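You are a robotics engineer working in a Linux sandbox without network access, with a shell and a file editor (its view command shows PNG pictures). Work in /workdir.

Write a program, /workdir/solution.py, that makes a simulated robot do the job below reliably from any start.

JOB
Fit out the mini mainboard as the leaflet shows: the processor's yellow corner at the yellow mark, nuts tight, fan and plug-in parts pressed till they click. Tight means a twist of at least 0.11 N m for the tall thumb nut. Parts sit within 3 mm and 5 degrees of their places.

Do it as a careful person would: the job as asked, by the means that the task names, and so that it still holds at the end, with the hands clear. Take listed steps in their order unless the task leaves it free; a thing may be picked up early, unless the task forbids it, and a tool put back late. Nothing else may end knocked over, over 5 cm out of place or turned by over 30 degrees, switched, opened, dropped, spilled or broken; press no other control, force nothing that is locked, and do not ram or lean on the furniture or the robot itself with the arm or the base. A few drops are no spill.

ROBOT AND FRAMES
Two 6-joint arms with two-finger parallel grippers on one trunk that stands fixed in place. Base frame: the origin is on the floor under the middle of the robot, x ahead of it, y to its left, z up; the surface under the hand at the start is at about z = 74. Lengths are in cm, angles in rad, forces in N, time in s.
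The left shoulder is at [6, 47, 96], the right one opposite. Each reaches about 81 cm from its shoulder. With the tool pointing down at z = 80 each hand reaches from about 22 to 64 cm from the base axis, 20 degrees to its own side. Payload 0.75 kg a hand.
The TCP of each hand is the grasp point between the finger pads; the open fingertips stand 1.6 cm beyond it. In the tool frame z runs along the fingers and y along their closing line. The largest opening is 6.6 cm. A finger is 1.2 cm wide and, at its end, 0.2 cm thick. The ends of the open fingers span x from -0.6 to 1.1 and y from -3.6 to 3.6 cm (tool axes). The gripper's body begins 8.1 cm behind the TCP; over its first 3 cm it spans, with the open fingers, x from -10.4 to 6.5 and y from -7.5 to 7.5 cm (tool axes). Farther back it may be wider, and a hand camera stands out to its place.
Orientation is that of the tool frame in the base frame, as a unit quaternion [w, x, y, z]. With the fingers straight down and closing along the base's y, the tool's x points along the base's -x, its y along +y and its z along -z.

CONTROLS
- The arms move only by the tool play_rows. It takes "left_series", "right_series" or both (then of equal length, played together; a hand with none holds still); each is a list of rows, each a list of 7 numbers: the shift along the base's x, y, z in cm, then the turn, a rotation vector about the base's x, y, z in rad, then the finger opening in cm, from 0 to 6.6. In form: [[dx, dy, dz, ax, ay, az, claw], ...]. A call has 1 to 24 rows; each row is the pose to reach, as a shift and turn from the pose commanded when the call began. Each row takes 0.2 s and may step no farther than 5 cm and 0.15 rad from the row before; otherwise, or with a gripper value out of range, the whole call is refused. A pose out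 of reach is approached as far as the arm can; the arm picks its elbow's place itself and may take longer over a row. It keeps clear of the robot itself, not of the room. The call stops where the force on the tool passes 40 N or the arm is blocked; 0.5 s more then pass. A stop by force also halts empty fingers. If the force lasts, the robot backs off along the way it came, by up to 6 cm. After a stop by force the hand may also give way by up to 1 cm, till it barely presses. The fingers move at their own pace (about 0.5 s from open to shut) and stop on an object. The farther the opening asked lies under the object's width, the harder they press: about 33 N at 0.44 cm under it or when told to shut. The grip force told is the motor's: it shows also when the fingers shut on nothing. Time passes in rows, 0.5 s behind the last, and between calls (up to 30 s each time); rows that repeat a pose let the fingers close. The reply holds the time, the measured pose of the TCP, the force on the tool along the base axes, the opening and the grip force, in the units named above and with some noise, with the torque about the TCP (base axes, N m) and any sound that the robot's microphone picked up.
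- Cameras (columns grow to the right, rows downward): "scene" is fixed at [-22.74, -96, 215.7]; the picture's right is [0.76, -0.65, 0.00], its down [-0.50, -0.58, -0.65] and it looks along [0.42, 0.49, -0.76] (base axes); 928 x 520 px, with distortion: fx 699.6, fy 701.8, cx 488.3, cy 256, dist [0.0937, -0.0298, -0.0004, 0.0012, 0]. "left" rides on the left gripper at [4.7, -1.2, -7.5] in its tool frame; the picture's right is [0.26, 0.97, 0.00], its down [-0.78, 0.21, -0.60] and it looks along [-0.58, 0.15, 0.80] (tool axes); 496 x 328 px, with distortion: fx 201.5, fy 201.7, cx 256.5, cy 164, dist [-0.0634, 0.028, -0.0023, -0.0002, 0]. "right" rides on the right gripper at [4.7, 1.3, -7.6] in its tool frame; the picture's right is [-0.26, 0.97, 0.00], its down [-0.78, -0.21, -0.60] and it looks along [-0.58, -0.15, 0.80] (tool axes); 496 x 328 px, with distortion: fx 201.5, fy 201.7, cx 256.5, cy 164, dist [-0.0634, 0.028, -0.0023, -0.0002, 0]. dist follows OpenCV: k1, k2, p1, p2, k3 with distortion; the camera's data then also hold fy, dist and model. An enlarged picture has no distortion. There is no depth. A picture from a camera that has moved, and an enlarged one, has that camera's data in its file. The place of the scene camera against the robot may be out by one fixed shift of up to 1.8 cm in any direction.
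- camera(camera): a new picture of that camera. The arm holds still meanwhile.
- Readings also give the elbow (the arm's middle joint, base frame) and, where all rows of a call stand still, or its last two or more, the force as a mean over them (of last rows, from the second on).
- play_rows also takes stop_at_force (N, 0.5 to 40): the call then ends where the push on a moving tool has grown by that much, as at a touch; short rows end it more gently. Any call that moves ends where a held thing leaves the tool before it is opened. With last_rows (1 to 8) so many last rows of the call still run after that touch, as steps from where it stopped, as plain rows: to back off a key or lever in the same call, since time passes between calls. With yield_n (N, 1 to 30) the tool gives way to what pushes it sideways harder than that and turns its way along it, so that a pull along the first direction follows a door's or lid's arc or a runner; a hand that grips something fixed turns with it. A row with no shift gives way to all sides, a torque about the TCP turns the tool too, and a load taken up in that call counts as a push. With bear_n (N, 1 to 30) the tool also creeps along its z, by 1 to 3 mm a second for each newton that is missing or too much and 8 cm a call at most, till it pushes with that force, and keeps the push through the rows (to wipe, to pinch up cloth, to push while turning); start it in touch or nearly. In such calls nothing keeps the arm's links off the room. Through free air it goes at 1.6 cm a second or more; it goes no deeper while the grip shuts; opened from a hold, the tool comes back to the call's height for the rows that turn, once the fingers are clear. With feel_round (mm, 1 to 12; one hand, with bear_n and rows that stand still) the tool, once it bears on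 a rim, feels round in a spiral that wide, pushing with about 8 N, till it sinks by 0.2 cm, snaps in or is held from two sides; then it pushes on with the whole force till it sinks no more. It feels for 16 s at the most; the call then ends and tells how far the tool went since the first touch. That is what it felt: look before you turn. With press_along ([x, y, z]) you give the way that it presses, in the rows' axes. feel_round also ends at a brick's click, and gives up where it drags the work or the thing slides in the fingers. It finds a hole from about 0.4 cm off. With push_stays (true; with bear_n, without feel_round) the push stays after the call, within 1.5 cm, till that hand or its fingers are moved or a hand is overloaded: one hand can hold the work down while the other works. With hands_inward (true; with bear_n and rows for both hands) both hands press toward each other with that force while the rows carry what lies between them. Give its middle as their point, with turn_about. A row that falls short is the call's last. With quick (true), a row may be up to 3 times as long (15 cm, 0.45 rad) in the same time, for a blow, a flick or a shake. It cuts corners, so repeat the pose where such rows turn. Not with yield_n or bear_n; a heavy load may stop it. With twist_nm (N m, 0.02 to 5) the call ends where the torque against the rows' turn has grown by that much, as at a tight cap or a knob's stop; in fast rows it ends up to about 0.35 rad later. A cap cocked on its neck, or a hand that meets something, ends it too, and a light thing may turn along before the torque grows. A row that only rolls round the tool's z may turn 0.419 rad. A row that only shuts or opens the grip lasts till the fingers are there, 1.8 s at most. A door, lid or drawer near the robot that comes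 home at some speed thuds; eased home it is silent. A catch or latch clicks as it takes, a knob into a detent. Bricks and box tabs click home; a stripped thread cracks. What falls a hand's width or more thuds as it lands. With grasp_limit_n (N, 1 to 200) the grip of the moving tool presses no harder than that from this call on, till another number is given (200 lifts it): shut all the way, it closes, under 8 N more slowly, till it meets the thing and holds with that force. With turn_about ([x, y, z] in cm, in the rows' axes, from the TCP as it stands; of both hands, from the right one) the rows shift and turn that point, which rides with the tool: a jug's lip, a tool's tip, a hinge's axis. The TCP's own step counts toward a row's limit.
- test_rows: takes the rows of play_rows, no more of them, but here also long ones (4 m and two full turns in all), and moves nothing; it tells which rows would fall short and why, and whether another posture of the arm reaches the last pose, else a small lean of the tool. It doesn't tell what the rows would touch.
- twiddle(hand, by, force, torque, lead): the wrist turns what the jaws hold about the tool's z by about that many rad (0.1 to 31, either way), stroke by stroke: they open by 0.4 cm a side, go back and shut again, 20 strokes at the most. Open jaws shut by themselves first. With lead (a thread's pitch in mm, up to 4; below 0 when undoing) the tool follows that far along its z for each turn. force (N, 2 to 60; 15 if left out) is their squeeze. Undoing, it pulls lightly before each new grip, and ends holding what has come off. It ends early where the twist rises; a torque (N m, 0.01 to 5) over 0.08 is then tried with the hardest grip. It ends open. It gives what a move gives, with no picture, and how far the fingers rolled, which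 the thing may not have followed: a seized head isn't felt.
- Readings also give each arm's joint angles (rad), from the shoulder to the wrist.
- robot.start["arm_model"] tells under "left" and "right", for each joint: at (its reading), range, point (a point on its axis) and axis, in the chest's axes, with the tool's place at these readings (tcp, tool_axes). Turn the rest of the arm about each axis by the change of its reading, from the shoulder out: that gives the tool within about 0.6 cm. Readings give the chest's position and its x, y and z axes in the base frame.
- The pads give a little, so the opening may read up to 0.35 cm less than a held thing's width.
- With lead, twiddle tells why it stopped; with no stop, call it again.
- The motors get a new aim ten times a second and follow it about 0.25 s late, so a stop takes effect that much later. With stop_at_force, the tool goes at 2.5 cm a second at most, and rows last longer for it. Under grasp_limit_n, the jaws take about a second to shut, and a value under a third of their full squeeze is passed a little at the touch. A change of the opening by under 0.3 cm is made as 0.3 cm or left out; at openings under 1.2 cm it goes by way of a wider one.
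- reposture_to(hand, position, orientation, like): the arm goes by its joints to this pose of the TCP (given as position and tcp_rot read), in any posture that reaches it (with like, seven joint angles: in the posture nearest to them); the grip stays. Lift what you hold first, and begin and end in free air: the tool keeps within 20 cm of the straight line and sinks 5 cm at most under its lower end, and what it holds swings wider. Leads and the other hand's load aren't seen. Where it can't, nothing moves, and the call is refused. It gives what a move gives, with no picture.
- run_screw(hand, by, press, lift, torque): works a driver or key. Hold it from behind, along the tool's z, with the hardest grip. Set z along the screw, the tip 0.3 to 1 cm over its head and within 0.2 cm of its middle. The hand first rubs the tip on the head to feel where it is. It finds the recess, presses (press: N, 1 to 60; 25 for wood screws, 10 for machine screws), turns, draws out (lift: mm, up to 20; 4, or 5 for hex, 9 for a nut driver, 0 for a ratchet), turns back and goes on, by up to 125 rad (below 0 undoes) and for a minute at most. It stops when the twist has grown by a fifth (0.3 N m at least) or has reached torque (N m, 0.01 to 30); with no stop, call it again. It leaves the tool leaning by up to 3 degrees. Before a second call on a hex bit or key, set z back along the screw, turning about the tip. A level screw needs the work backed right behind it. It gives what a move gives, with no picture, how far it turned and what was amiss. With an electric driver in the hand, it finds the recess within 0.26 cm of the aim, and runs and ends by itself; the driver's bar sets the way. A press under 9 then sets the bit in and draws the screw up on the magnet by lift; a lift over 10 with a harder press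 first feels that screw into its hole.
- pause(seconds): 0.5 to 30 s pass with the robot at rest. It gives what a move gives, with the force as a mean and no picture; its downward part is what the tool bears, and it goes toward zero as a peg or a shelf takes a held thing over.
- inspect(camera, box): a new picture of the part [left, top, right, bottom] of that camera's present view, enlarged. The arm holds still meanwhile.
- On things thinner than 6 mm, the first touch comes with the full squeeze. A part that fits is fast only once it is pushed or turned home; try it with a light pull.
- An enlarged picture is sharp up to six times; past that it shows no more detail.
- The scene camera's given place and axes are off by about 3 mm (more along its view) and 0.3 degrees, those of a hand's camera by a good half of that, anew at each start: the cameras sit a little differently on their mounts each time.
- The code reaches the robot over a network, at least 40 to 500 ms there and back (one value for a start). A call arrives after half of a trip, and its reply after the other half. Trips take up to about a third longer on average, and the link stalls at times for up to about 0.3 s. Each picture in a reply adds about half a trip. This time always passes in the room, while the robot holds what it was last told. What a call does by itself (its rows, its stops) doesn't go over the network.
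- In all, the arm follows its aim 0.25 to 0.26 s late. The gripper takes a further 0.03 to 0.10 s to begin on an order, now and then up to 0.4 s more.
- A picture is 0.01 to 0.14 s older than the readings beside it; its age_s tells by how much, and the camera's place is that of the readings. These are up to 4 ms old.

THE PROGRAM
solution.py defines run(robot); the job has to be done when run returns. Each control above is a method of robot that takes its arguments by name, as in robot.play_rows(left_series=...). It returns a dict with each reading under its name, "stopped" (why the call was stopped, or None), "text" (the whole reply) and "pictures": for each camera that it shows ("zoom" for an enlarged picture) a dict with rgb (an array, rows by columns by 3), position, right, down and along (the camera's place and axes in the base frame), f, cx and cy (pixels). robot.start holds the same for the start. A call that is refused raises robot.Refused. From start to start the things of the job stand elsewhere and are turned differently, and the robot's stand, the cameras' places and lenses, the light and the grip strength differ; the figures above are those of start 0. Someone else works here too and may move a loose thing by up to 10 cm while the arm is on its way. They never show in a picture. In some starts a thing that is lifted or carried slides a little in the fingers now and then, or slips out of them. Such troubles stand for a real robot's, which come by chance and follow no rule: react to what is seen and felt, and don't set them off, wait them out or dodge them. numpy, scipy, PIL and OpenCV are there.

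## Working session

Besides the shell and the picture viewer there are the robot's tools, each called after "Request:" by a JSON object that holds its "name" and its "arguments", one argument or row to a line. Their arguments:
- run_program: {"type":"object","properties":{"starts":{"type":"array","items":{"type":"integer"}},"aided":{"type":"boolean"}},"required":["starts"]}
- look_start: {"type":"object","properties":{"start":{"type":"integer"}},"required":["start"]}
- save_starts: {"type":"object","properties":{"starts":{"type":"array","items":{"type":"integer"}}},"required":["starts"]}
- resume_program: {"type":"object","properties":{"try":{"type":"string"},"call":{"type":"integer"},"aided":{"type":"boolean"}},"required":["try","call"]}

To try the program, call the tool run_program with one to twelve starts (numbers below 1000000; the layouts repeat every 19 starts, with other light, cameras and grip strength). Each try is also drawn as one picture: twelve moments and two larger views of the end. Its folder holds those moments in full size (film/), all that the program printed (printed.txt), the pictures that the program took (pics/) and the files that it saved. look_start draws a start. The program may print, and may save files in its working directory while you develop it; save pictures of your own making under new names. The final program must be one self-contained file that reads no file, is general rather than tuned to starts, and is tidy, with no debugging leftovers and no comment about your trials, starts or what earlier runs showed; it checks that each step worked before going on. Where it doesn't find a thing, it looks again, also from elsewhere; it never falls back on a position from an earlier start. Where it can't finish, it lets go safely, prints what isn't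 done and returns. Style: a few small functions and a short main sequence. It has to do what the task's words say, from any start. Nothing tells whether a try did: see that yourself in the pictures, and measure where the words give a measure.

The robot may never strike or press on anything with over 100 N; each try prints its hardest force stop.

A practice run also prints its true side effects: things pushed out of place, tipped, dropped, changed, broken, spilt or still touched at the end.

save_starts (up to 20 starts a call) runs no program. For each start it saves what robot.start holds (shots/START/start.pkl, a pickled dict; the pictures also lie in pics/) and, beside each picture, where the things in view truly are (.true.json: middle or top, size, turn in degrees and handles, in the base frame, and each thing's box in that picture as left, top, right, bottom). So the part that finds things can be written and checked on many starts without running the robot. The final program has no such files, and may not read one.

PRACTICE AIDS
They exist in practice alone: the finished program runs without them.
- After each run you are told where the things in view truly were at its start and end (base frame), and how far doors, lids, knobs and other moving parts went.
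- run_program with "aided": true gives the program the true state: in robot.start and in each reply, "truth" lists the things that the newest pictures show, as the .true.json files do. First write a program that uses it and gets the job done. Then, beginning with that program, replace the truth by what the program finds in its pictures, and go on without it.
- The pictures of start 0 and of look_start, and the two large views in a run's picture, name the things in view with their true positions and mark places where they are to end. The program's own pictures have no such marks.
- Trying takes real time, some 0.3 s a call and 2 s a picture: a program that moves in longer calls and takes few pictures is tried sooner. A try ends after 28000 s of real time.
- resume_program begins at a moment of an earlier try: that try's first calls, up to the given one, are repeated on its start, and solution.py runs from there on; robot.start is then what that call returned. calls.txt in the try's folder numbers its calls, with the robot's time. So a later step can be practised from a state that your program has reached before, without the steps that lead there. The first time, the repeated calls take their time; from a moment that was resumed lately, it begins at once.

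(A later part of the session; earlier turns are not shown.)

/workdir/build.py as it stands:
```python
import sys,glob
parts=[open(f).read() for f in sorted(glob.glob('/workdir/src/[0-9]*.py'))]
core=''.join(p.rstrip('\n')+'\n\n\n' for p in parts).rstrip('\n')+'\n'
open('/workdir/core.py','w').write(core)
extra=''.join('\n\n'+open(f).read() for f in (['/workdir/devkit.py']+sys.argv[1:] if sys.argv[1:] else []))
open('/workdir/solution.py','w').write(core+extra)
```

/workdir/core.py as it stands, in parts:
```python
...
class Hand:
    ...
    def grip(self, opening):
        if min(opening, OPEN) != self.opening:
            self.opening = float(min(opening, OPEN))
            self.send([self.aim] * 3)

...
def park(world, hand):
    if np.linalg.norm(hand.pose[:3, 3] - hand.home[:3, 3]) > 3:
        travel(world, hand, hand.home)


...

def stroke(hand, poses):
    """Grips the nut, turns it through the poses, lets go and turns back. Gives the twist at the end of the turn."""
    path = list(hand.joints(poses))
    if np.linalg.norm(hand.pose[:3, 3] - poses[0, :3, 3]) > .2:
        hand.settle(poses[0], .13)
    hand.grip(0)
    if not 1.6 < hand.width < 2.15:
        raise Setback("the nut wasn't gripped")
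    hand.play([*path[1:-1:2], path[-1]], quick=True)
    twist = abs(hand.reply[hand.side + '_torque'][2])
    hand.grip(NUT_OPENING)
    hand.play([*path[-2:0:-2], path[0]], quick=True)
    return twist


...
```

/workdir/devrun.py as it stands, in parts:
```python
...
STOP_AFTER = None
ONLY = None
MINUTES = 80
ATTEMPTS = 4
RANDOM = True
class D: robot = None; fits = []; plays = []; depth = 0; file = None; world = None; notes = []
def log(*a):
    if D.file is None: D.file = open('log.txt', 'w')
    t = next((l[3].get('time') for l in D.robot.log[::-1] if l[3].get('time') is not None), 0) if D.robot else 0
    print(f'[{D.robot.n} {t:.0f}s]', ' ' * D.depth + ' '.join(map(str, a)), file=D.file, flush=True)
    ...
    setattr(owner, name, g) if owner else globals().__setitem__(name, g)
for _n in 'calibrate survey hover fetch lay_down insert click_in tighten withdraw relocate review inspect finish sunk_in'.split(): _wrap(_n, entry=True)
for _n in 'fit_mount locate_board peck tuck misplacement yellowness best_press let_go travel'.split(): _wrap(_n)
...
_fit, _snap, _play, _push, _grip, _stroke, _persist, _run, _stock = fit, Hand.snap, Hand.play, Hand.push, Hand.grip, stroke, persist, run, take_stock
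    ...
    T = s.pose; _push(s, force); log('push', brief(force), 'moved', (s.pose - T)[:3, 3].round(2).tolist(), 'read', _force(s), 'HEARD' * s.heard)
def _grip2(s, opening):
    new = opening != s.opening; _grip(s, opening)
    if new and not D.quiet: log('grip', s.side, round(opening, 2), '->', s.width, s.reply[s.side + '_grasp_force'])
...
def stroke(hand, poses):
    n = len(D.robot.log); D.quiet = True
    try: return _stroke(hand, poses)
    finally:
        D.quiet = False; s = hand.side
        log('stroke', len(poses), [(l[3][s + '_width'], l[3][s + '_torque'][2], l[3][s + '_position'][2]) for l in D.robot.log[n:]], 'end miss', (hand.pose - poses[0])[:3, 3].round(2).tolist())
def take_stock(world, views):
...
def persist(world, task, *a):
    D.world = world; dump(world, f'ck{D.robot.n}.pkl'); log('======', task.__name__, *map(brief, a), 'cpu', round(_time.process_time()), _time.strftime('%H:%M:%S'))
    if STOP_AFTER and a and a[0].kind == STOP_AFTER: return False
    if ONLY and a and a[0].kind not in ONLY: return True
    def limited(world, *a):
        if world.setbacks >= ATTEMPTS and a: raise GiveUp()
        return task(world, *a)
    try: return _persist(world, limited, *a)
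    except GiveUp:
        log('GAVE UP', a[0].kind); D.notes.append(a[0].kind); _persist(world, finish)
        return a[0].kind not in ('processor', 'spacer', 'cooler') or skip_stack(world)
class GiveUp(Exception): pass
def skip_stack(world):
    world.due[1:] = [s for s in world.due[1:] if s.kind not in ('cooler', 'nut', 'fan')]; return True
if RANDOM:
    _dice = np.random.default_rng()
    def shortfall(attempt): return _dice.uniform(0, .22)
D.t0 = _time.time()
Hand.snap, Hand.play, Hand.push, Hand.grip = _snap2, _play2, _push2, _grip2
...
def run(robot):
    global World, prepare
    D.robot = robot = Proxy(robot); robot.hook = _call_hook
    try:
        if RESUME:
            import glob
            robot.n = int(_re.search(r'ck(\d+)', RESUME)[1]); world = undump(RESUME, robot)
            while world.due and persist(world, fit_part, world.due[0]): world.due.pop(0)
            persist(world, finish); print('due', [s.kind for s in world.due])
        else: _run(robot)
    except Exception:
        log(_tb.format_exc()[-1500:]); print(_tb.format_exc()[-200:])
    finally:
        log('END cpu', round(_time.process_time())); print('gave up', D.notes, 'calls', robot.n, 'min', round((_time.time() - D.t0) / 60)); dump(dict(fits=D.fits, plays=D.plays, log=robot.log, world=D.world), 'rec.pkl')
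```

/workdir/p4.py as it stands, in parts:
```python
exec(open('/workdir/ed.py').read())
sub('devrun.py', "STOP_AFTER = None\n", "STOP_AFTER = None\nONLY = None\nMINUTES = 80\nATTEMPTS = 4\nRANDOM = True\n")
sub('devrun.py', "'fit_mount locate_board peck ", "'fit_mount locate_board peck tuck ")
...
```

```bash
cd /workdir; cat src/9_moves.py src/9b_seat.py src/9c_main.py
```

```text
def between(hand, A, B, step):
    """Joint angles, one set a row, that lead from one tool pose to another."""
    start, end = hand.joints(A), hand.joints(B)
    rows = max(np.linalg.norm(A[:3, 3] - B[:3, 3]) / step, np.abs(end - start).max() / .135, angle(A, B) / .135)
    return list(np.linspace(start, end, int(rows) + 2)[1:])


def travel(world, hand, T):
    """Moves to a pose: straight up, across where the gripper and its load clear everything, and straight down."""
    points, relief, start = gripper_points(hand.opening)[0], Relief(world.scene()), hand.true(hand.wanted)
    if hand.held:
        points = np.vstack([points, apply(hand.held.T, cloud(hand.held.solids))])
    ways = []
    for extra, vias in (0, []), (3, []), (7, []), (3, [hand.home]), (10, [hand.home]):
        up, down = (shifted(end, Z * (np.clip(relief.depth(end[None], points, 3)[0] + 1.2, 0, 12) + extra)) for end in (start, T))
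        across = [q for A, B in zip([up, *vias], [*vias, down]) for q in between(hand, A, B, 3.5)]
        ways.append((max(relief.depth(hand.true(np.array(across)), points, 3).max(), -.5), up, across, down))
    _, up, across, down = min(ways, key=lambda way: way[0])
    hand.trim = np.zeros(6)
    hand.play([*between(hand, start, up, 1.8), hand.joints(up), *across, hand.joints(down), *between(hand, down, T, 1.5)])


def park(world, hand):
    if np.linalg.norm(hand.pose[:3, 3] - hand.home[:3, 3]) > 3:
        travel(world, hand, hand.home)


def sight(world, seer, hand, points):
    """A view of the points from either hand, that knows what the working hand and its load hide."""
    view = seer.look(points)
    if seer is not hand:
        view.covers += [(finger_shape(hand.width, .1, None), hand.pose), (GRIPPER, hand.pose)]
    if hand.held:
        view.covers += [(hidden(hand.held.solids, .15), hand.pose @ hand.held.T)]
    return view


def watch(world, hand, board, shift):
    """Finds the board in a view from the idle hand. Gives the view."""
    watcher = world.other(hand)
    view = sight(world, watcher, hand, corners(BOARD[:1], board))
    world.watched, share = register(world, watcher, [view], board, shift, .3)
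    if share < .48:
        world.board_lost = True
        raise Setback("the board isn't where it was")
    return view


def follow_board(world, hand):
    """Follows the board, which slides when it is worked on, with the idle hand's camera. Gives the view."""
    before = world.watched
    view = watch(world, hand, before, 0)
    world.board = world.board @ inv(before) @ world.watched
    return view


def approach(world, hand, T):
    """Brings one hand to a pose over the board and the other to where it can watch, and finds the board with both."""
    watcher = world.other(hand)
    if np.linalg.norm(hand.pose[:3, 3] - T[:3, 3]) > 12:
        park(world, watcher)
    travel(world, hand, T)
    post = aimed(watcher, T[:3, 3] * (1, 1, 0) + Z * (TABLE + 2), 0, .6, 38)
    if np.linalg.norm(watcher.pose[:3, 3] - post[:3, 3]) > 3:
        travel(world, watcher, post)
    watch(world, hand, levelled(world.board, TABLE), .4)
    board, share = register(world, hand, [sight(world, hand, hand, corners(BOARD[:1], world.watched))], world.watched, .25)
    world.board = board if share > .5 else world.watched


def yellowness(views, T):
    """How yellow the views are where the processor's yellow corner would be."""
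    spot = apply(T, np.array([[-1., -1, .58], [-1.2, -.7, .58], [-.7, -1.2, .58]]))
    seen = [view.colours(view.project(spot)[None])[0][view.sharpness(spot) > 0] for view in views]
    red, green, blue = np.log(np.vstack(seen + [np.ones((1, 3))]) + .05).mean(0)
    return (red + green) / 2 - blue


def identify(world, thing, T, views):
    """Fits a loose part in close views, and settles the quarter turns that its outline leaves open."""
    scene, count = world.scene(thing), {'processor': 4, 'heat sink': 2, 'cooler': 2}.get(thing.kind, 1)
    tries = [fit_loose(thing.kind, T @ turn, .2, views, scene) for turn in turns(4)[:count]]
    return max(tries, key=lambda t: t[1] + 3 * (thing.kind == 'processor' and yellowness(views, t[0])))


def review(world, hand, thing):
    """Looks at a loose part and its neighbours from close by, and corrects their poses. Gives the views."""
    centre = middle(thing.solids, thing.T)
    views = [hand.look(around(centre, 11))]
    board, share = register(world, hand, views, levelled(world.board, TABLE), .4, .2)
    world.board = board if share > .6 else world.board
    for other in world.loose:
        if other is not thing and np.linalg.norm(corners(other.solids, other.T) - centre, axis=1).min() < 8:
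            T, share = fit_loose(other.kind, other.T, .3, views, world.scene(other))
            other.T = T if share > .6 else other.T
    T, share = fit_about(thing.solids, thing.T, doubt_of(thing.kind, thing.T, .5, .4), views, world.scene(thing), around(0, 1))
    for searched in (False, True):
        if share > .45:
            views[1:] = [hand.look(corners(hidden(thing.solids, .6), T))]
            T, share = identify(world, thing, T, views)
        if share > .55:
            thing.T = T
            return views
        if not searched:
            area = grid(*[np.arange(-12, 12, CELL)] * 2, [0])[:, :, 0] + (*centre[:2], TABLE)
            T, share = find([Backdrop(views[0], world.scene(thing))], thing.kind, area, world.scene(thing))
    world.thing_lost = True
    raise Setback(f"the {thing.kind} isn't where it was seen")


def hover(world, step):
    """Brings a hand over the handiest part for a step, and plans the grasp on what it sees from there."""
    route, things = Route(world, step), [thing for thing in world.loose if thing.kind == step.kind]
    if not things:
        world.thing_lost = True
        raise Setback(f'no {step.kind} was found')
    thing = min(things, key=lambda thing: route.take(thing)[0])
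    looked = None
    for _ in range(5):
        cost, hand, tool, thing.hold = route.take(thing)
        T = thing.T @ tool
        if np.isinf(cost):
            break
        if looked is hand and angle(T, hand.pose) < .3 and np.linalg.norm(T[:3, 3] - hand.pose[:3, 3]) < 9:
            return hand, thing, tool, views
        park(world, world.other(hand))
        travel(world, hand, shifted(T, 3.5 * Z - 3.5 * T[:3, 2]))
        hand.grip(thing.hold.width + 3)
        looked, views = hand, review(world, hand, thing)
    raise Setback(f'no way was found to take the {step.kind}')


def fetch(world, step):
    """Takes a part for a step, and lifts it."""
    hand, thing, tool, views = hover(world, step)
    width = thing.hold.width
    hand.grip(width + PLAY)
    tips = apply(thing.T @ tool @ FINGERS, Z * TIP)[2]
    above = corners(thing.solids, thing.T)[:, 2].max() - tips + 1.1
    hand.go(shifted(thing.T @ tool, Z * max(above, 4)))
    hand.settle(shifted(thing.T @ tool, Z * above), .2)
    views.append(hand.look(corners(hidden(thing.solids, .4), thing.T)))
    T, share = fit_loose(thing.kind, thing.T, .15, views[1:], world.scene(thing))
    if share < .4:
        raise Setback(f'the {thing.kind} has moved')
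    thing.T = thing.origin = T
    for higher in (0, .15):
        hand.grip(width + PLAY)
        if np.abs(hand.settle(shifted(T @ tool, Z * higher), .09)).max() > .4:
            raise Setback(f"the fingers didn't get down to the {thing.kind}")
        hand.grip(0)
        if hand.width < width + .1:
            break
    if not -.38 < hand.width - width < .1:
        raise Setback(f"the {thing.kind} wasn't gripped as planned")
    world.loose.remove(thing)
    in_tool = inv(hand.pose) @ T
    hand.held, thing.T, thing.width = thing, shifted(in_tool, -Y * apply(in_tool, middle(thing.solids))[1]), hand.width
    hand.go(shifted(hand.pose, Z * 4), .8)
    return hand


def fit_held(world, hand, views, carried=False):
    """Corrects the pose of the held part, which may tilt between the fingers, or slide far on its way. Tells if it was seen."""
    thing, T, along = hand.held, hand.pose @ hand.held.T, unit(np.cross(hand.pose[:3, 1], Z))
    reach = min(np.ptp(corners(thing.solids, T) @ along) / 2, 3.6)
    slides = [-.6 * Z, *(way * by * along for by in np.arange(.6, reach + .1, .6) for way in (-1, 1))]
    doubt = spread_about(T, hand.pose @ pose(Z * 1.2), (.22, .06, .22), (.015, .07, .02))
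    T, share = fit_about(thing.solids, T, doubt, views, [(BENCH[0], world.board), *world.scene()], slides * carried)
    if share > .33:
        thing.T = inv(hand.pose) @ T
    return share > .33


def let_go(hand):
    """Opens the fingers with no side load on them and draws them up. Gives the part, with its pose on the bench."""
    hand.push(-2 * Z)
    thing, hand.held = hand.held, None
    thing.T = hand.pose @ thing.T
    hand.grip(thing.width + PLAY)
    hand.go(shifted(hand.pose, Z * 4), .8)
    return thing


def lay_down(world, hand, place):
    """Sets the held part down on a free spot of the bench."""
    park(world, world.other(hand))
    travel(world, hand, shifted(place @ inv(hand.held.T), Z * 2))
    if not hand.held.hold.rough:
        fit_held(world, hand, [hand.look(corners(hidden(hand.held.solids, .5), hand.pose @ hand.held.T))], True)
    T = place @ inv(hand.held.T)
    if np.abs(hand.settle(shifted(T, Z * 1), .15)).max() > .5:
        raise Setback(f"the {hand.held.kind} didn't get down to the bench")
    hand.go(shifted(T, Z * -.45), .2)
    world.loose.append(let_go(hand))
def close_views(world, hand, solids, seat):
    """Close views of a part, held or on its seat, from both hands. They are set by the board, in the working hand's frame."""
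    watcher, wide = world.other(hand), follow_board(world, hand)
    frame = corners(hidden(solids, .4), world.board @ seat)
    if hand.held:
        frame = np.vstack([frame, corners(hidden(solids, .3), hand.pose @ hand.held.T)])
    own, side = sight(world, hand, hand, frame), sight(world, watcher, hand, apply(world.watched @ inv(world.board), frame))
    board, share = register(world, hand, [sight(world, hand, hand, corners(BOARD[:1], world.board)), own], world.board, .12)
    world.board = board if share > .45 else world.board
    side.T = world.board @ inv(register(world, watcher, [wide, side], world.watched, .12)[0]) @ side.T
    for view in (own, side) if hand.held else ():
        view.covers.pop()
    return [own, side]


def misplacement(solids, seat, T):
    """How far a part's foot stands aside of its seat, and how far above or below their places its corners are at most."""
    points = corners(solids)
    d = apply(inv(seat) @ T, points) - points
    return np.linalg.norm(d[points[:, 2] < .01, :2], axis=1).max(), np.abs(d[:, 2]).max()


def inspect(world, hand, step, height):
    """Measures how high a part stands over its seat. One that is neither fast nor on its seat counts as loose again."""
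    views, seat = close_views(world, hand, step.solids, step.T), world.board @ step.T
    T, share = fit(step.solids, shifted(seat, Z * height), np.array([.1, .1, .15, .03, .03, .02]), views,
                   [(BENCH[0], world.board), *world.scene(step)], 5)
    aside, lift = misplacement(step.solids, seat, T)
    wrong_way = step.kind == 'processor' and yellowness(views, T) < .1
    if not step.fast and (share < .3 or aside > .22 or lift > PARTS[step.kind].rest + .09 or wrong_way):
        world.mounted.remove(step)
        world.loose.append(Thing(step.kind, T))
        raise Setback(f"the {step.kind} doesn't sit on its seat")
    return (inv(seat) @ T)[2, 3]


def outward(hand, T):
    return spin(Z, hand.bearing(T[:3, 3] - WRIST * T[:3, 2])) @ X


def peck(hand, goal, part, short, toe=np.eye(4)):
    """Lines the held part's toe up over its goal, by the joints that swing it sideways, and dips it with the others.

    It comes down `short` of the goal, since the soft arm slides outward on what it meets. Gives the miss."""
    T, still = goal @ inv(hand.held.T), [0, 3, 5]
    goal, held, out = goal @ toe, hand.held.T @ toe, outward(hand, T)
    across, reach = np.cross(Z, out), min(np.abs(corners(hand.held.solids)[:, :2]).max(), 3) * (part.fold < 24)
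    start, end = (hand.joints(shifted(T, Z * (part.rim + up) - out * (short + up / 4.5))) for up in (.45, 0))
    start[still] = end[still]
    above, bias = hand.true(start), np.zeros(2)
    if np.abs(hand.settle(above, .15)).max() > .5:
        raise Setback(f"the {hand.held.kind} didn't get to its place over the seat")
    for again in range(8):
        end[still] = hand.q[still]
        landing = hand.true(end) @ held
        miss = np.array([across @ (landing - goal)[:3, 3], offset(goal, landing)[5]])
        if np.hypot(*miss * (1, reach)) < .035:
            break
        bias -= .4 * miss * bool(again)
        aim = goal @ pose(turn=Z * bias[1]) @ inv(goal) @ shifted(above, across * bias[0])
        hand.play([hand.joints(shifted(aim, (across + Z) * back)) for back in (.6, .6, .48, .36, .24, .12, 0)])
    start[still] = end[still] = hand.q[still]
    hand.play(list(np.linspace(start, end + (end - start) * (part.rim - part.inside + .2) / .45, 5)[1:]))
    return (hand.pose @ held - goal)[:3, 3]


def tuck(hand, goal, part, short):
    """Sets the far end of a memory module into its slot and slides it to the slot's end. Pressed, the rest tips down."""
    way = np.sign(goal[:3, 1] @ outward(hand, goal @ inv(hand.held.T)))
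    toe = pose(Y * way * 6.65)

    def slanted(along, height):
        return goal @ toe @ pose((0, way * along, height), -X * way * .055) @ inv(toe)

    peck(hand, slanted(-.45, 0), part, short, toe)
    hand.go(slanted(.25, .26) @ inv(hand.held.T), .12)
    for force in (6, 9):
        hand.push(3 * way * goal[:3, 1] - force * Z)


def sunk_in(world, hand, seat, part):
    """Takes a part that seems to have entered farther in, and tells whether it truly is in."""
    if part.free:
        hand.wanted = hand.q
        hand.go(shifted(world.board @ seat @ inv(hand.held.T), Z * part.free), .3)
        miss = (hand.pose @ hand.held.T - world.board @ seat)[:3, 3]
        return miss[2] < (part.free + part.inside) / 2 and np.hypot(*miss[:2]) < .5
    hand.push(-Z * (10 if part.clicks else 5))
    hand.push(-Z * 3)
    seen = fit_held(world, hand, close_views(world, hand, hand.held.solids, seat))
    aside, lift = misplacement(hand.held.solids, world.board @ seat, hand.pose @ hand.held.T)
    return seen and aside < .16 and lift < part.inside + .03


def line_up(world, hand, seat, height, carried):
    """Holds the part over its seat and measures how it lies in the fingers, once more if that has changed much."""
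    for _ in range(3):
        before = hand.held.T
        hand.go(shifted(world.board @ seat @ inv(before), Z * height), 1)
        seen = fit_held(world, hand, close_views(world, hand, hand.held.solids, seat), carried)
        if seen and np.linalg.norm((hand.held.T - before)[:3, 3]) < .5:
            break
        carried = True


def shortfall(attempt):
    return .07 + CHANCE.normal() * min(.02 * attempt, .05)


def insert(world, hand, step, place):
    """Feels the held part into its seat and lets it go there."""
    part, thing, long = PARTS[step.kind], hand.held, step.kind == 'memory'
    seat = step.T @ min(turns(part.fold), key=lambda twin: angle(world.board @ step.T @ twin, place))
    approach(world, hand, shifted(world.board @ seat @ inv(thing.T), Z * (part.rim + 6)))
    hand.heard = False
    for attempt in range(6 if long else 12):
        if attempt % 3 == 0 or long:
            line_up(world, hand, seat, part.rim + 1.1, attempt == 0)
        else:
            follow_board(world, hand)
        goal = shifted(world.board @ seat, CHANCE.normal(size=3) * (1, 1, 0) * min(.01 * attempt, .05))
        miss = (tuck if long else peck)(hand, goal, part, shortfall(attempt))
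        if (long or miss[2] < part.inside + .05 * (not part.free)) and sunk_in(world, hand, seat, part):
            let_go(hand)
            world.mounted.append(step)
            step.fast = hand.heard
            return inspect(world, hand, step, part.rest / 2)
    raise Setback(f"the {step.kind} didn't go in")


def click_in(world, step):
    """Presses on a part with the fingertips, harder and harder, till it clicks."""
    hand, tool = best_press(world, step)
    aside = CHANCE.normal(size=3) * np.ptp(corners(step.solids), axis=0) * (.05, .05, 0) * bool(world.setbacks)
    approach(world, hand, shifted(world.board @ step.T @ tool, Z * 2.5))
    hand.grip(0)
    T = world.board @ step.T @ shifted(tool, aside)
    hand.settle(shifted(T, Z * (PARTS[step.kind].rest + .5)), .08)
    hand.heard = False
    hand.go(T, .25)
    for force in (10, 17, 22, 26, 30, 33):
        if not hand.heard:
            hand.push(-Z * force)
    step.fast |= hand.heard
    hand.push(0 * Z)
    hand.go(shifted(T, Z * 3.5))
    hand.grip(4)
    height = inspect(world, hand, step, 0)
    if height > (.2 if hand.heard else .1 if step.fast else .05):
        raise Setback(f"the {step.kind} didn't click")


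def stroke(hand, poses, squeeze):
    """Grips the nut, turns it through the poses, lets go and turns back. Gives the twist at the end of the turn."""
    path, slack = list(hand.joints(poses)), .2 if squeeze == FULL_SQUEEZE else .3
    if np.linalg.norm(hand.pose[:3, 3] - poses[0, :3, 3]) > slack:
        hand.settle(poses[0], slack * .65)
    hand.grip(0, squeeze)
    if hand.width < 1.6:
        raise Setback("the nut wasn't gripped")
    hand.play([*path[1:-1:2], path[-1]], quick=True)
    twist = abs(hand.reply[hand.side + '_torque'][2])
    hand.grip(NUT_OPENING)
    hand.play([*path[-2:0:-2], path[0]], quick=True)
    return twist


def screw(world, hand, step, tools, height, turn, squeeze):
    """Turns a nut by so many rad, stroke by stroke. Gives the last twist and the nut's height as it is seen afterwards."""
    sweep = (len(tools) - 1) * 2 * np.pi / 48
    hand.settle(shifted(world.board @ step.T @ tools[0], Z * (height + 1.4)), .15)
    for count in range(int(np.ceil(turn / sweep))):
        if count % (1 if squeeze == FULL_SQUEEZE else 4) == 0 < count:
            follow_board(world, hand)
        height = max(height - sweep * PITCH / 2 / np.pi, 0)
        twist = stroke(hand, shifted(world.board @ step.T @ tools, Z * height), squeeze)
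        step.fast = True
    hand.go(shifted(world.board @ step.T @ tools[0], Z * 3))
    return twist, max(inspect(world, hand, step, height), 0)


def gentle():
    return 13


def tighten(world, step):
    """Runs a nut down with a light grip, which can't drag the board. Then turns it with the hardest one till the fingers slide."""
    hand, tools = best_stroke(world, step)
    approach(world, hand, shifted(world.board @ step.T @ tools[0], Z * 3))
    hand.grip(NUT_OPENING)
    height, squeeze, spare = max(inspect(world, hand, step, .3), 0), gentle(), 0
    for _ in range(9):
        due, before = height / PITCH * 2 * np.pi, height
        if height < .07:
            squeeze = FULL_SQUEEZE
        turn = min(due + 4, 22)
        twist, height = screw(world, hand, step, tools, height, turn, squeeze)
        if squeeze == FULL_SQUEEZE:
            spare = max(spare + turn - due * (not spare), 0)
            if height < .12 and spare > (3 if twist > .125 else 11):
                return
        elif turn > due or before - height < .06:
            squeeze = FULL_SQUEEZE
    raise Setback("the nut didn't go down")
def steps(board):
    """The leaflet's steps: each part with its seat on the board. The studs farthest from the robot come first."""
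    studs = sorted(STUDS, key=lambda stud: -apply(board, np.r_[stud, 0])[0])
    seats = [('processor', SOCKET, 1.5), ('heat sink', (2.6, -6.2), 1.5), ('drive', (-3.6, -6.2), 1.5),
             ('radio', (-7.2, 1.2), 1.6), *(('spacer', stud, 1.36) for stud in studs), ('cooler', SOCKET, 2.1),
             *(('nut', stud, 2.72) for stud in studs), ('fan', SOCKET, 4.89), *(('memory', (x, .8), 1.5) for x in SLOTS)]
    return [Thing(kind, pose((*at, height))) for kind, at, height in seats]


def fit_part(world, step):
    """Brings a part to its seat, by way of stops on the bench if need be, and makes it fast."""
    for _ in range(5):
        if step in world.mounted:
            break
        hand = next((hand for hand in world.hands if hand.held), None)
        if world.thing_lost and not hand:
            survey(world)
        stale = bool(hand) and world.setbacks > 1
        hand = hand or fetch(world, step)
        at_seat, place = Route(world, step).put(hand, stale)
        insert(world, hand, step, place) if at_seat else lay_down(world, hand, place)
    if step not in world.mounted:
        raise Setback(f"the {step.kind} didn't get to its seat")
    if step.kind == 'nut':
        tighten(world, step)
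    elif PARTS[step.kind].clicks:
        click_in(world, step)


def withdraw(world):
    """Frees the fingers of all but a part that they carry, and takes both hands home."""
    for hand in world.hands:
        hand.push(0 * Z)
        if hand.held and abs(hand.width - hand.held.width) > .3:
            hand.held, world.thing_lost = None, True
        if not hand.held:
            hand.grip(hand.width + PLAY)
    for hand in world.hands:
        park(world, hand)
        hand.swing(hand.home)


def persist(world, task, *arguments):
    """Tries a task again after each setback, from a clean state. Tells whether it got done."""
    for world.setbacks in range(8):
        try:
            if world.setbacks:
                withdraw(world)
            if world.board_lost:
                relocate(world)
            task(world, *arguments)
            return True
        except (Setback, world.hands[0].robot.Refused) as setback:
            print('Trying again, because', setback)
    return False


def relocate(world):
    """Finds the board anew with a free hand."""
    hand = next(hand for hand in world.hands if not hand.held)
    parts = [Solid(apply(T, s.corners), s.colour, s.sides) for solids, T in world.parts(np.eye(4)) for s in solids]
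    world.board, world.board_lost = locate_board(hand, parts), False
    hand.swing(hand.home)


def prepare(world):
    world.board = calibrate(world.hands)
    world.due = steps(world.board)


def finish(world):
    """Puts down whatever is still held, and takes the hands away."""
    for hand in world.hands:
        if hand.held:
            lay_down(world, hand, hand.held.origin)
        park(world, hand)


def run(robot):
    world = World(robot)
    if not persist(world, prepare):
        return print("Nothing is done: the board wasn't found.")
    while world.due and persist(world, fit_part, world.due[0]):
        world.due.pop(0)
    persist(world, finish)
    print('Not done: ' + ', '.join(step.kind for step in world.due) if world.due else 'The board is fitted out.')
```

```bash
cd /workdir; python3 - <<'E'
s=open('devrun.py').read()
s=s.replace("ONLY = None","ONLY = ['memory']").replace("RANDOM = True","RANDOM = False")
s=s.replace("finish sunk_in'","finish sunk_in screw line_up'")
s=s.replace("""def _grip2(s, opening):
    new = opening != s.opening; _grip(s, opening)""","""def _grip2(s, opening, *a):
    new = opening != s.opening; _grip(s, opening, *a)""")
s=s.replace("def stroke(hand, poses):","def stroke(hand, poses, squeeze):").replace("_stroke(hand, poses)","_stroke(hand, poses, squeeze)").replace("log('stroke', len(poses),","log('stroke', len(poses), squeeze,")
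s=s.replace("""D.notes.append(a[0].kind); _persist(world, finish)
""","""D.notes.append(a[0].kind); _persist(world, finish)
        for h in world.hands:
            if h.held: h.held = None; h.grip(5); park(world, h)
""")
s=s.replace("""if RANDOM:
    _dice = np.random.default_rng()
    def shortfall(attempt): return _dice.uniform(0, .22)
""","""_print = print
def print(*a, **k):
    if not str(a[0]).startswith('Trying again'): _print(*a, **k)
    elif 'file' not in k: D.again = getattr(D, 'again', []) + [str(a[1])[:40]]
""")
s=s.replace("print('gave up', D.notes,","print('setbacks', getattr(D, 'again', []), 'gave up', D.notes,")
open('devrun.py','w').write(s)
E
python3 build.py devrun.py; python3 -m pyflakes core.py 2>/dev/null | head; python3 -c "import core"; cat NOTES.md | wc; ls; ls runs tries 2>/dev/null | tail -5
```

```text
     40    1112    6825
NOTES.md
__pycache__
build.py
core.py
dev.py
devkit.py
devrun.py
dv.py
e1.py
e10.py
e11.py
e12.py
e13.py
e14.py
e15.py
e16.py
e17.py
e18.py
e19.py
e2.py
e20.py
e21.py
e22.py
e23.py
e3.py
e30.py
e4.py
e5.py
e6.py
e7.py
e8.py
e9.py
ecal.py
ed.py
ekit.py
kin.py
lg.sh
mb.py
mb2.py
mf.py
mk.py
mk2.py
mk3.py
ml.py
mp.py
mt.py
mv.py
p1.py
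p2.py
p3.py
p4.py
p5.py
pics
ps.py
q.py
q2.py
q3.py
runs
rv.py
sf.py
shots
solution.py
src
src_049
src_050
src_old
st.py
start0
sv.py
t1.py
t10.py
t11.py
t12.py
t13.py
t2.py
t3.py
t30.py
t31.py
t32.py
t33.py
t34.py
t35.py
t36.py
t37.py
t38.py
t39.py
t4.py
t40.py
t41.py
t5.py
t50.py
t51.py
t52.py
t53.py
t54.py
t55.py
t56.py
t57.py
t58.py
t6.py
t60.py
t61.py
t62.py
t63.py
t64.py
t65.py
t66.py
t67.py
t7.py
t8.py
t9.py
tmp
tools_m.py
vis.py
050_start69
050_start71
050_start72
050_start77
051_start0
```

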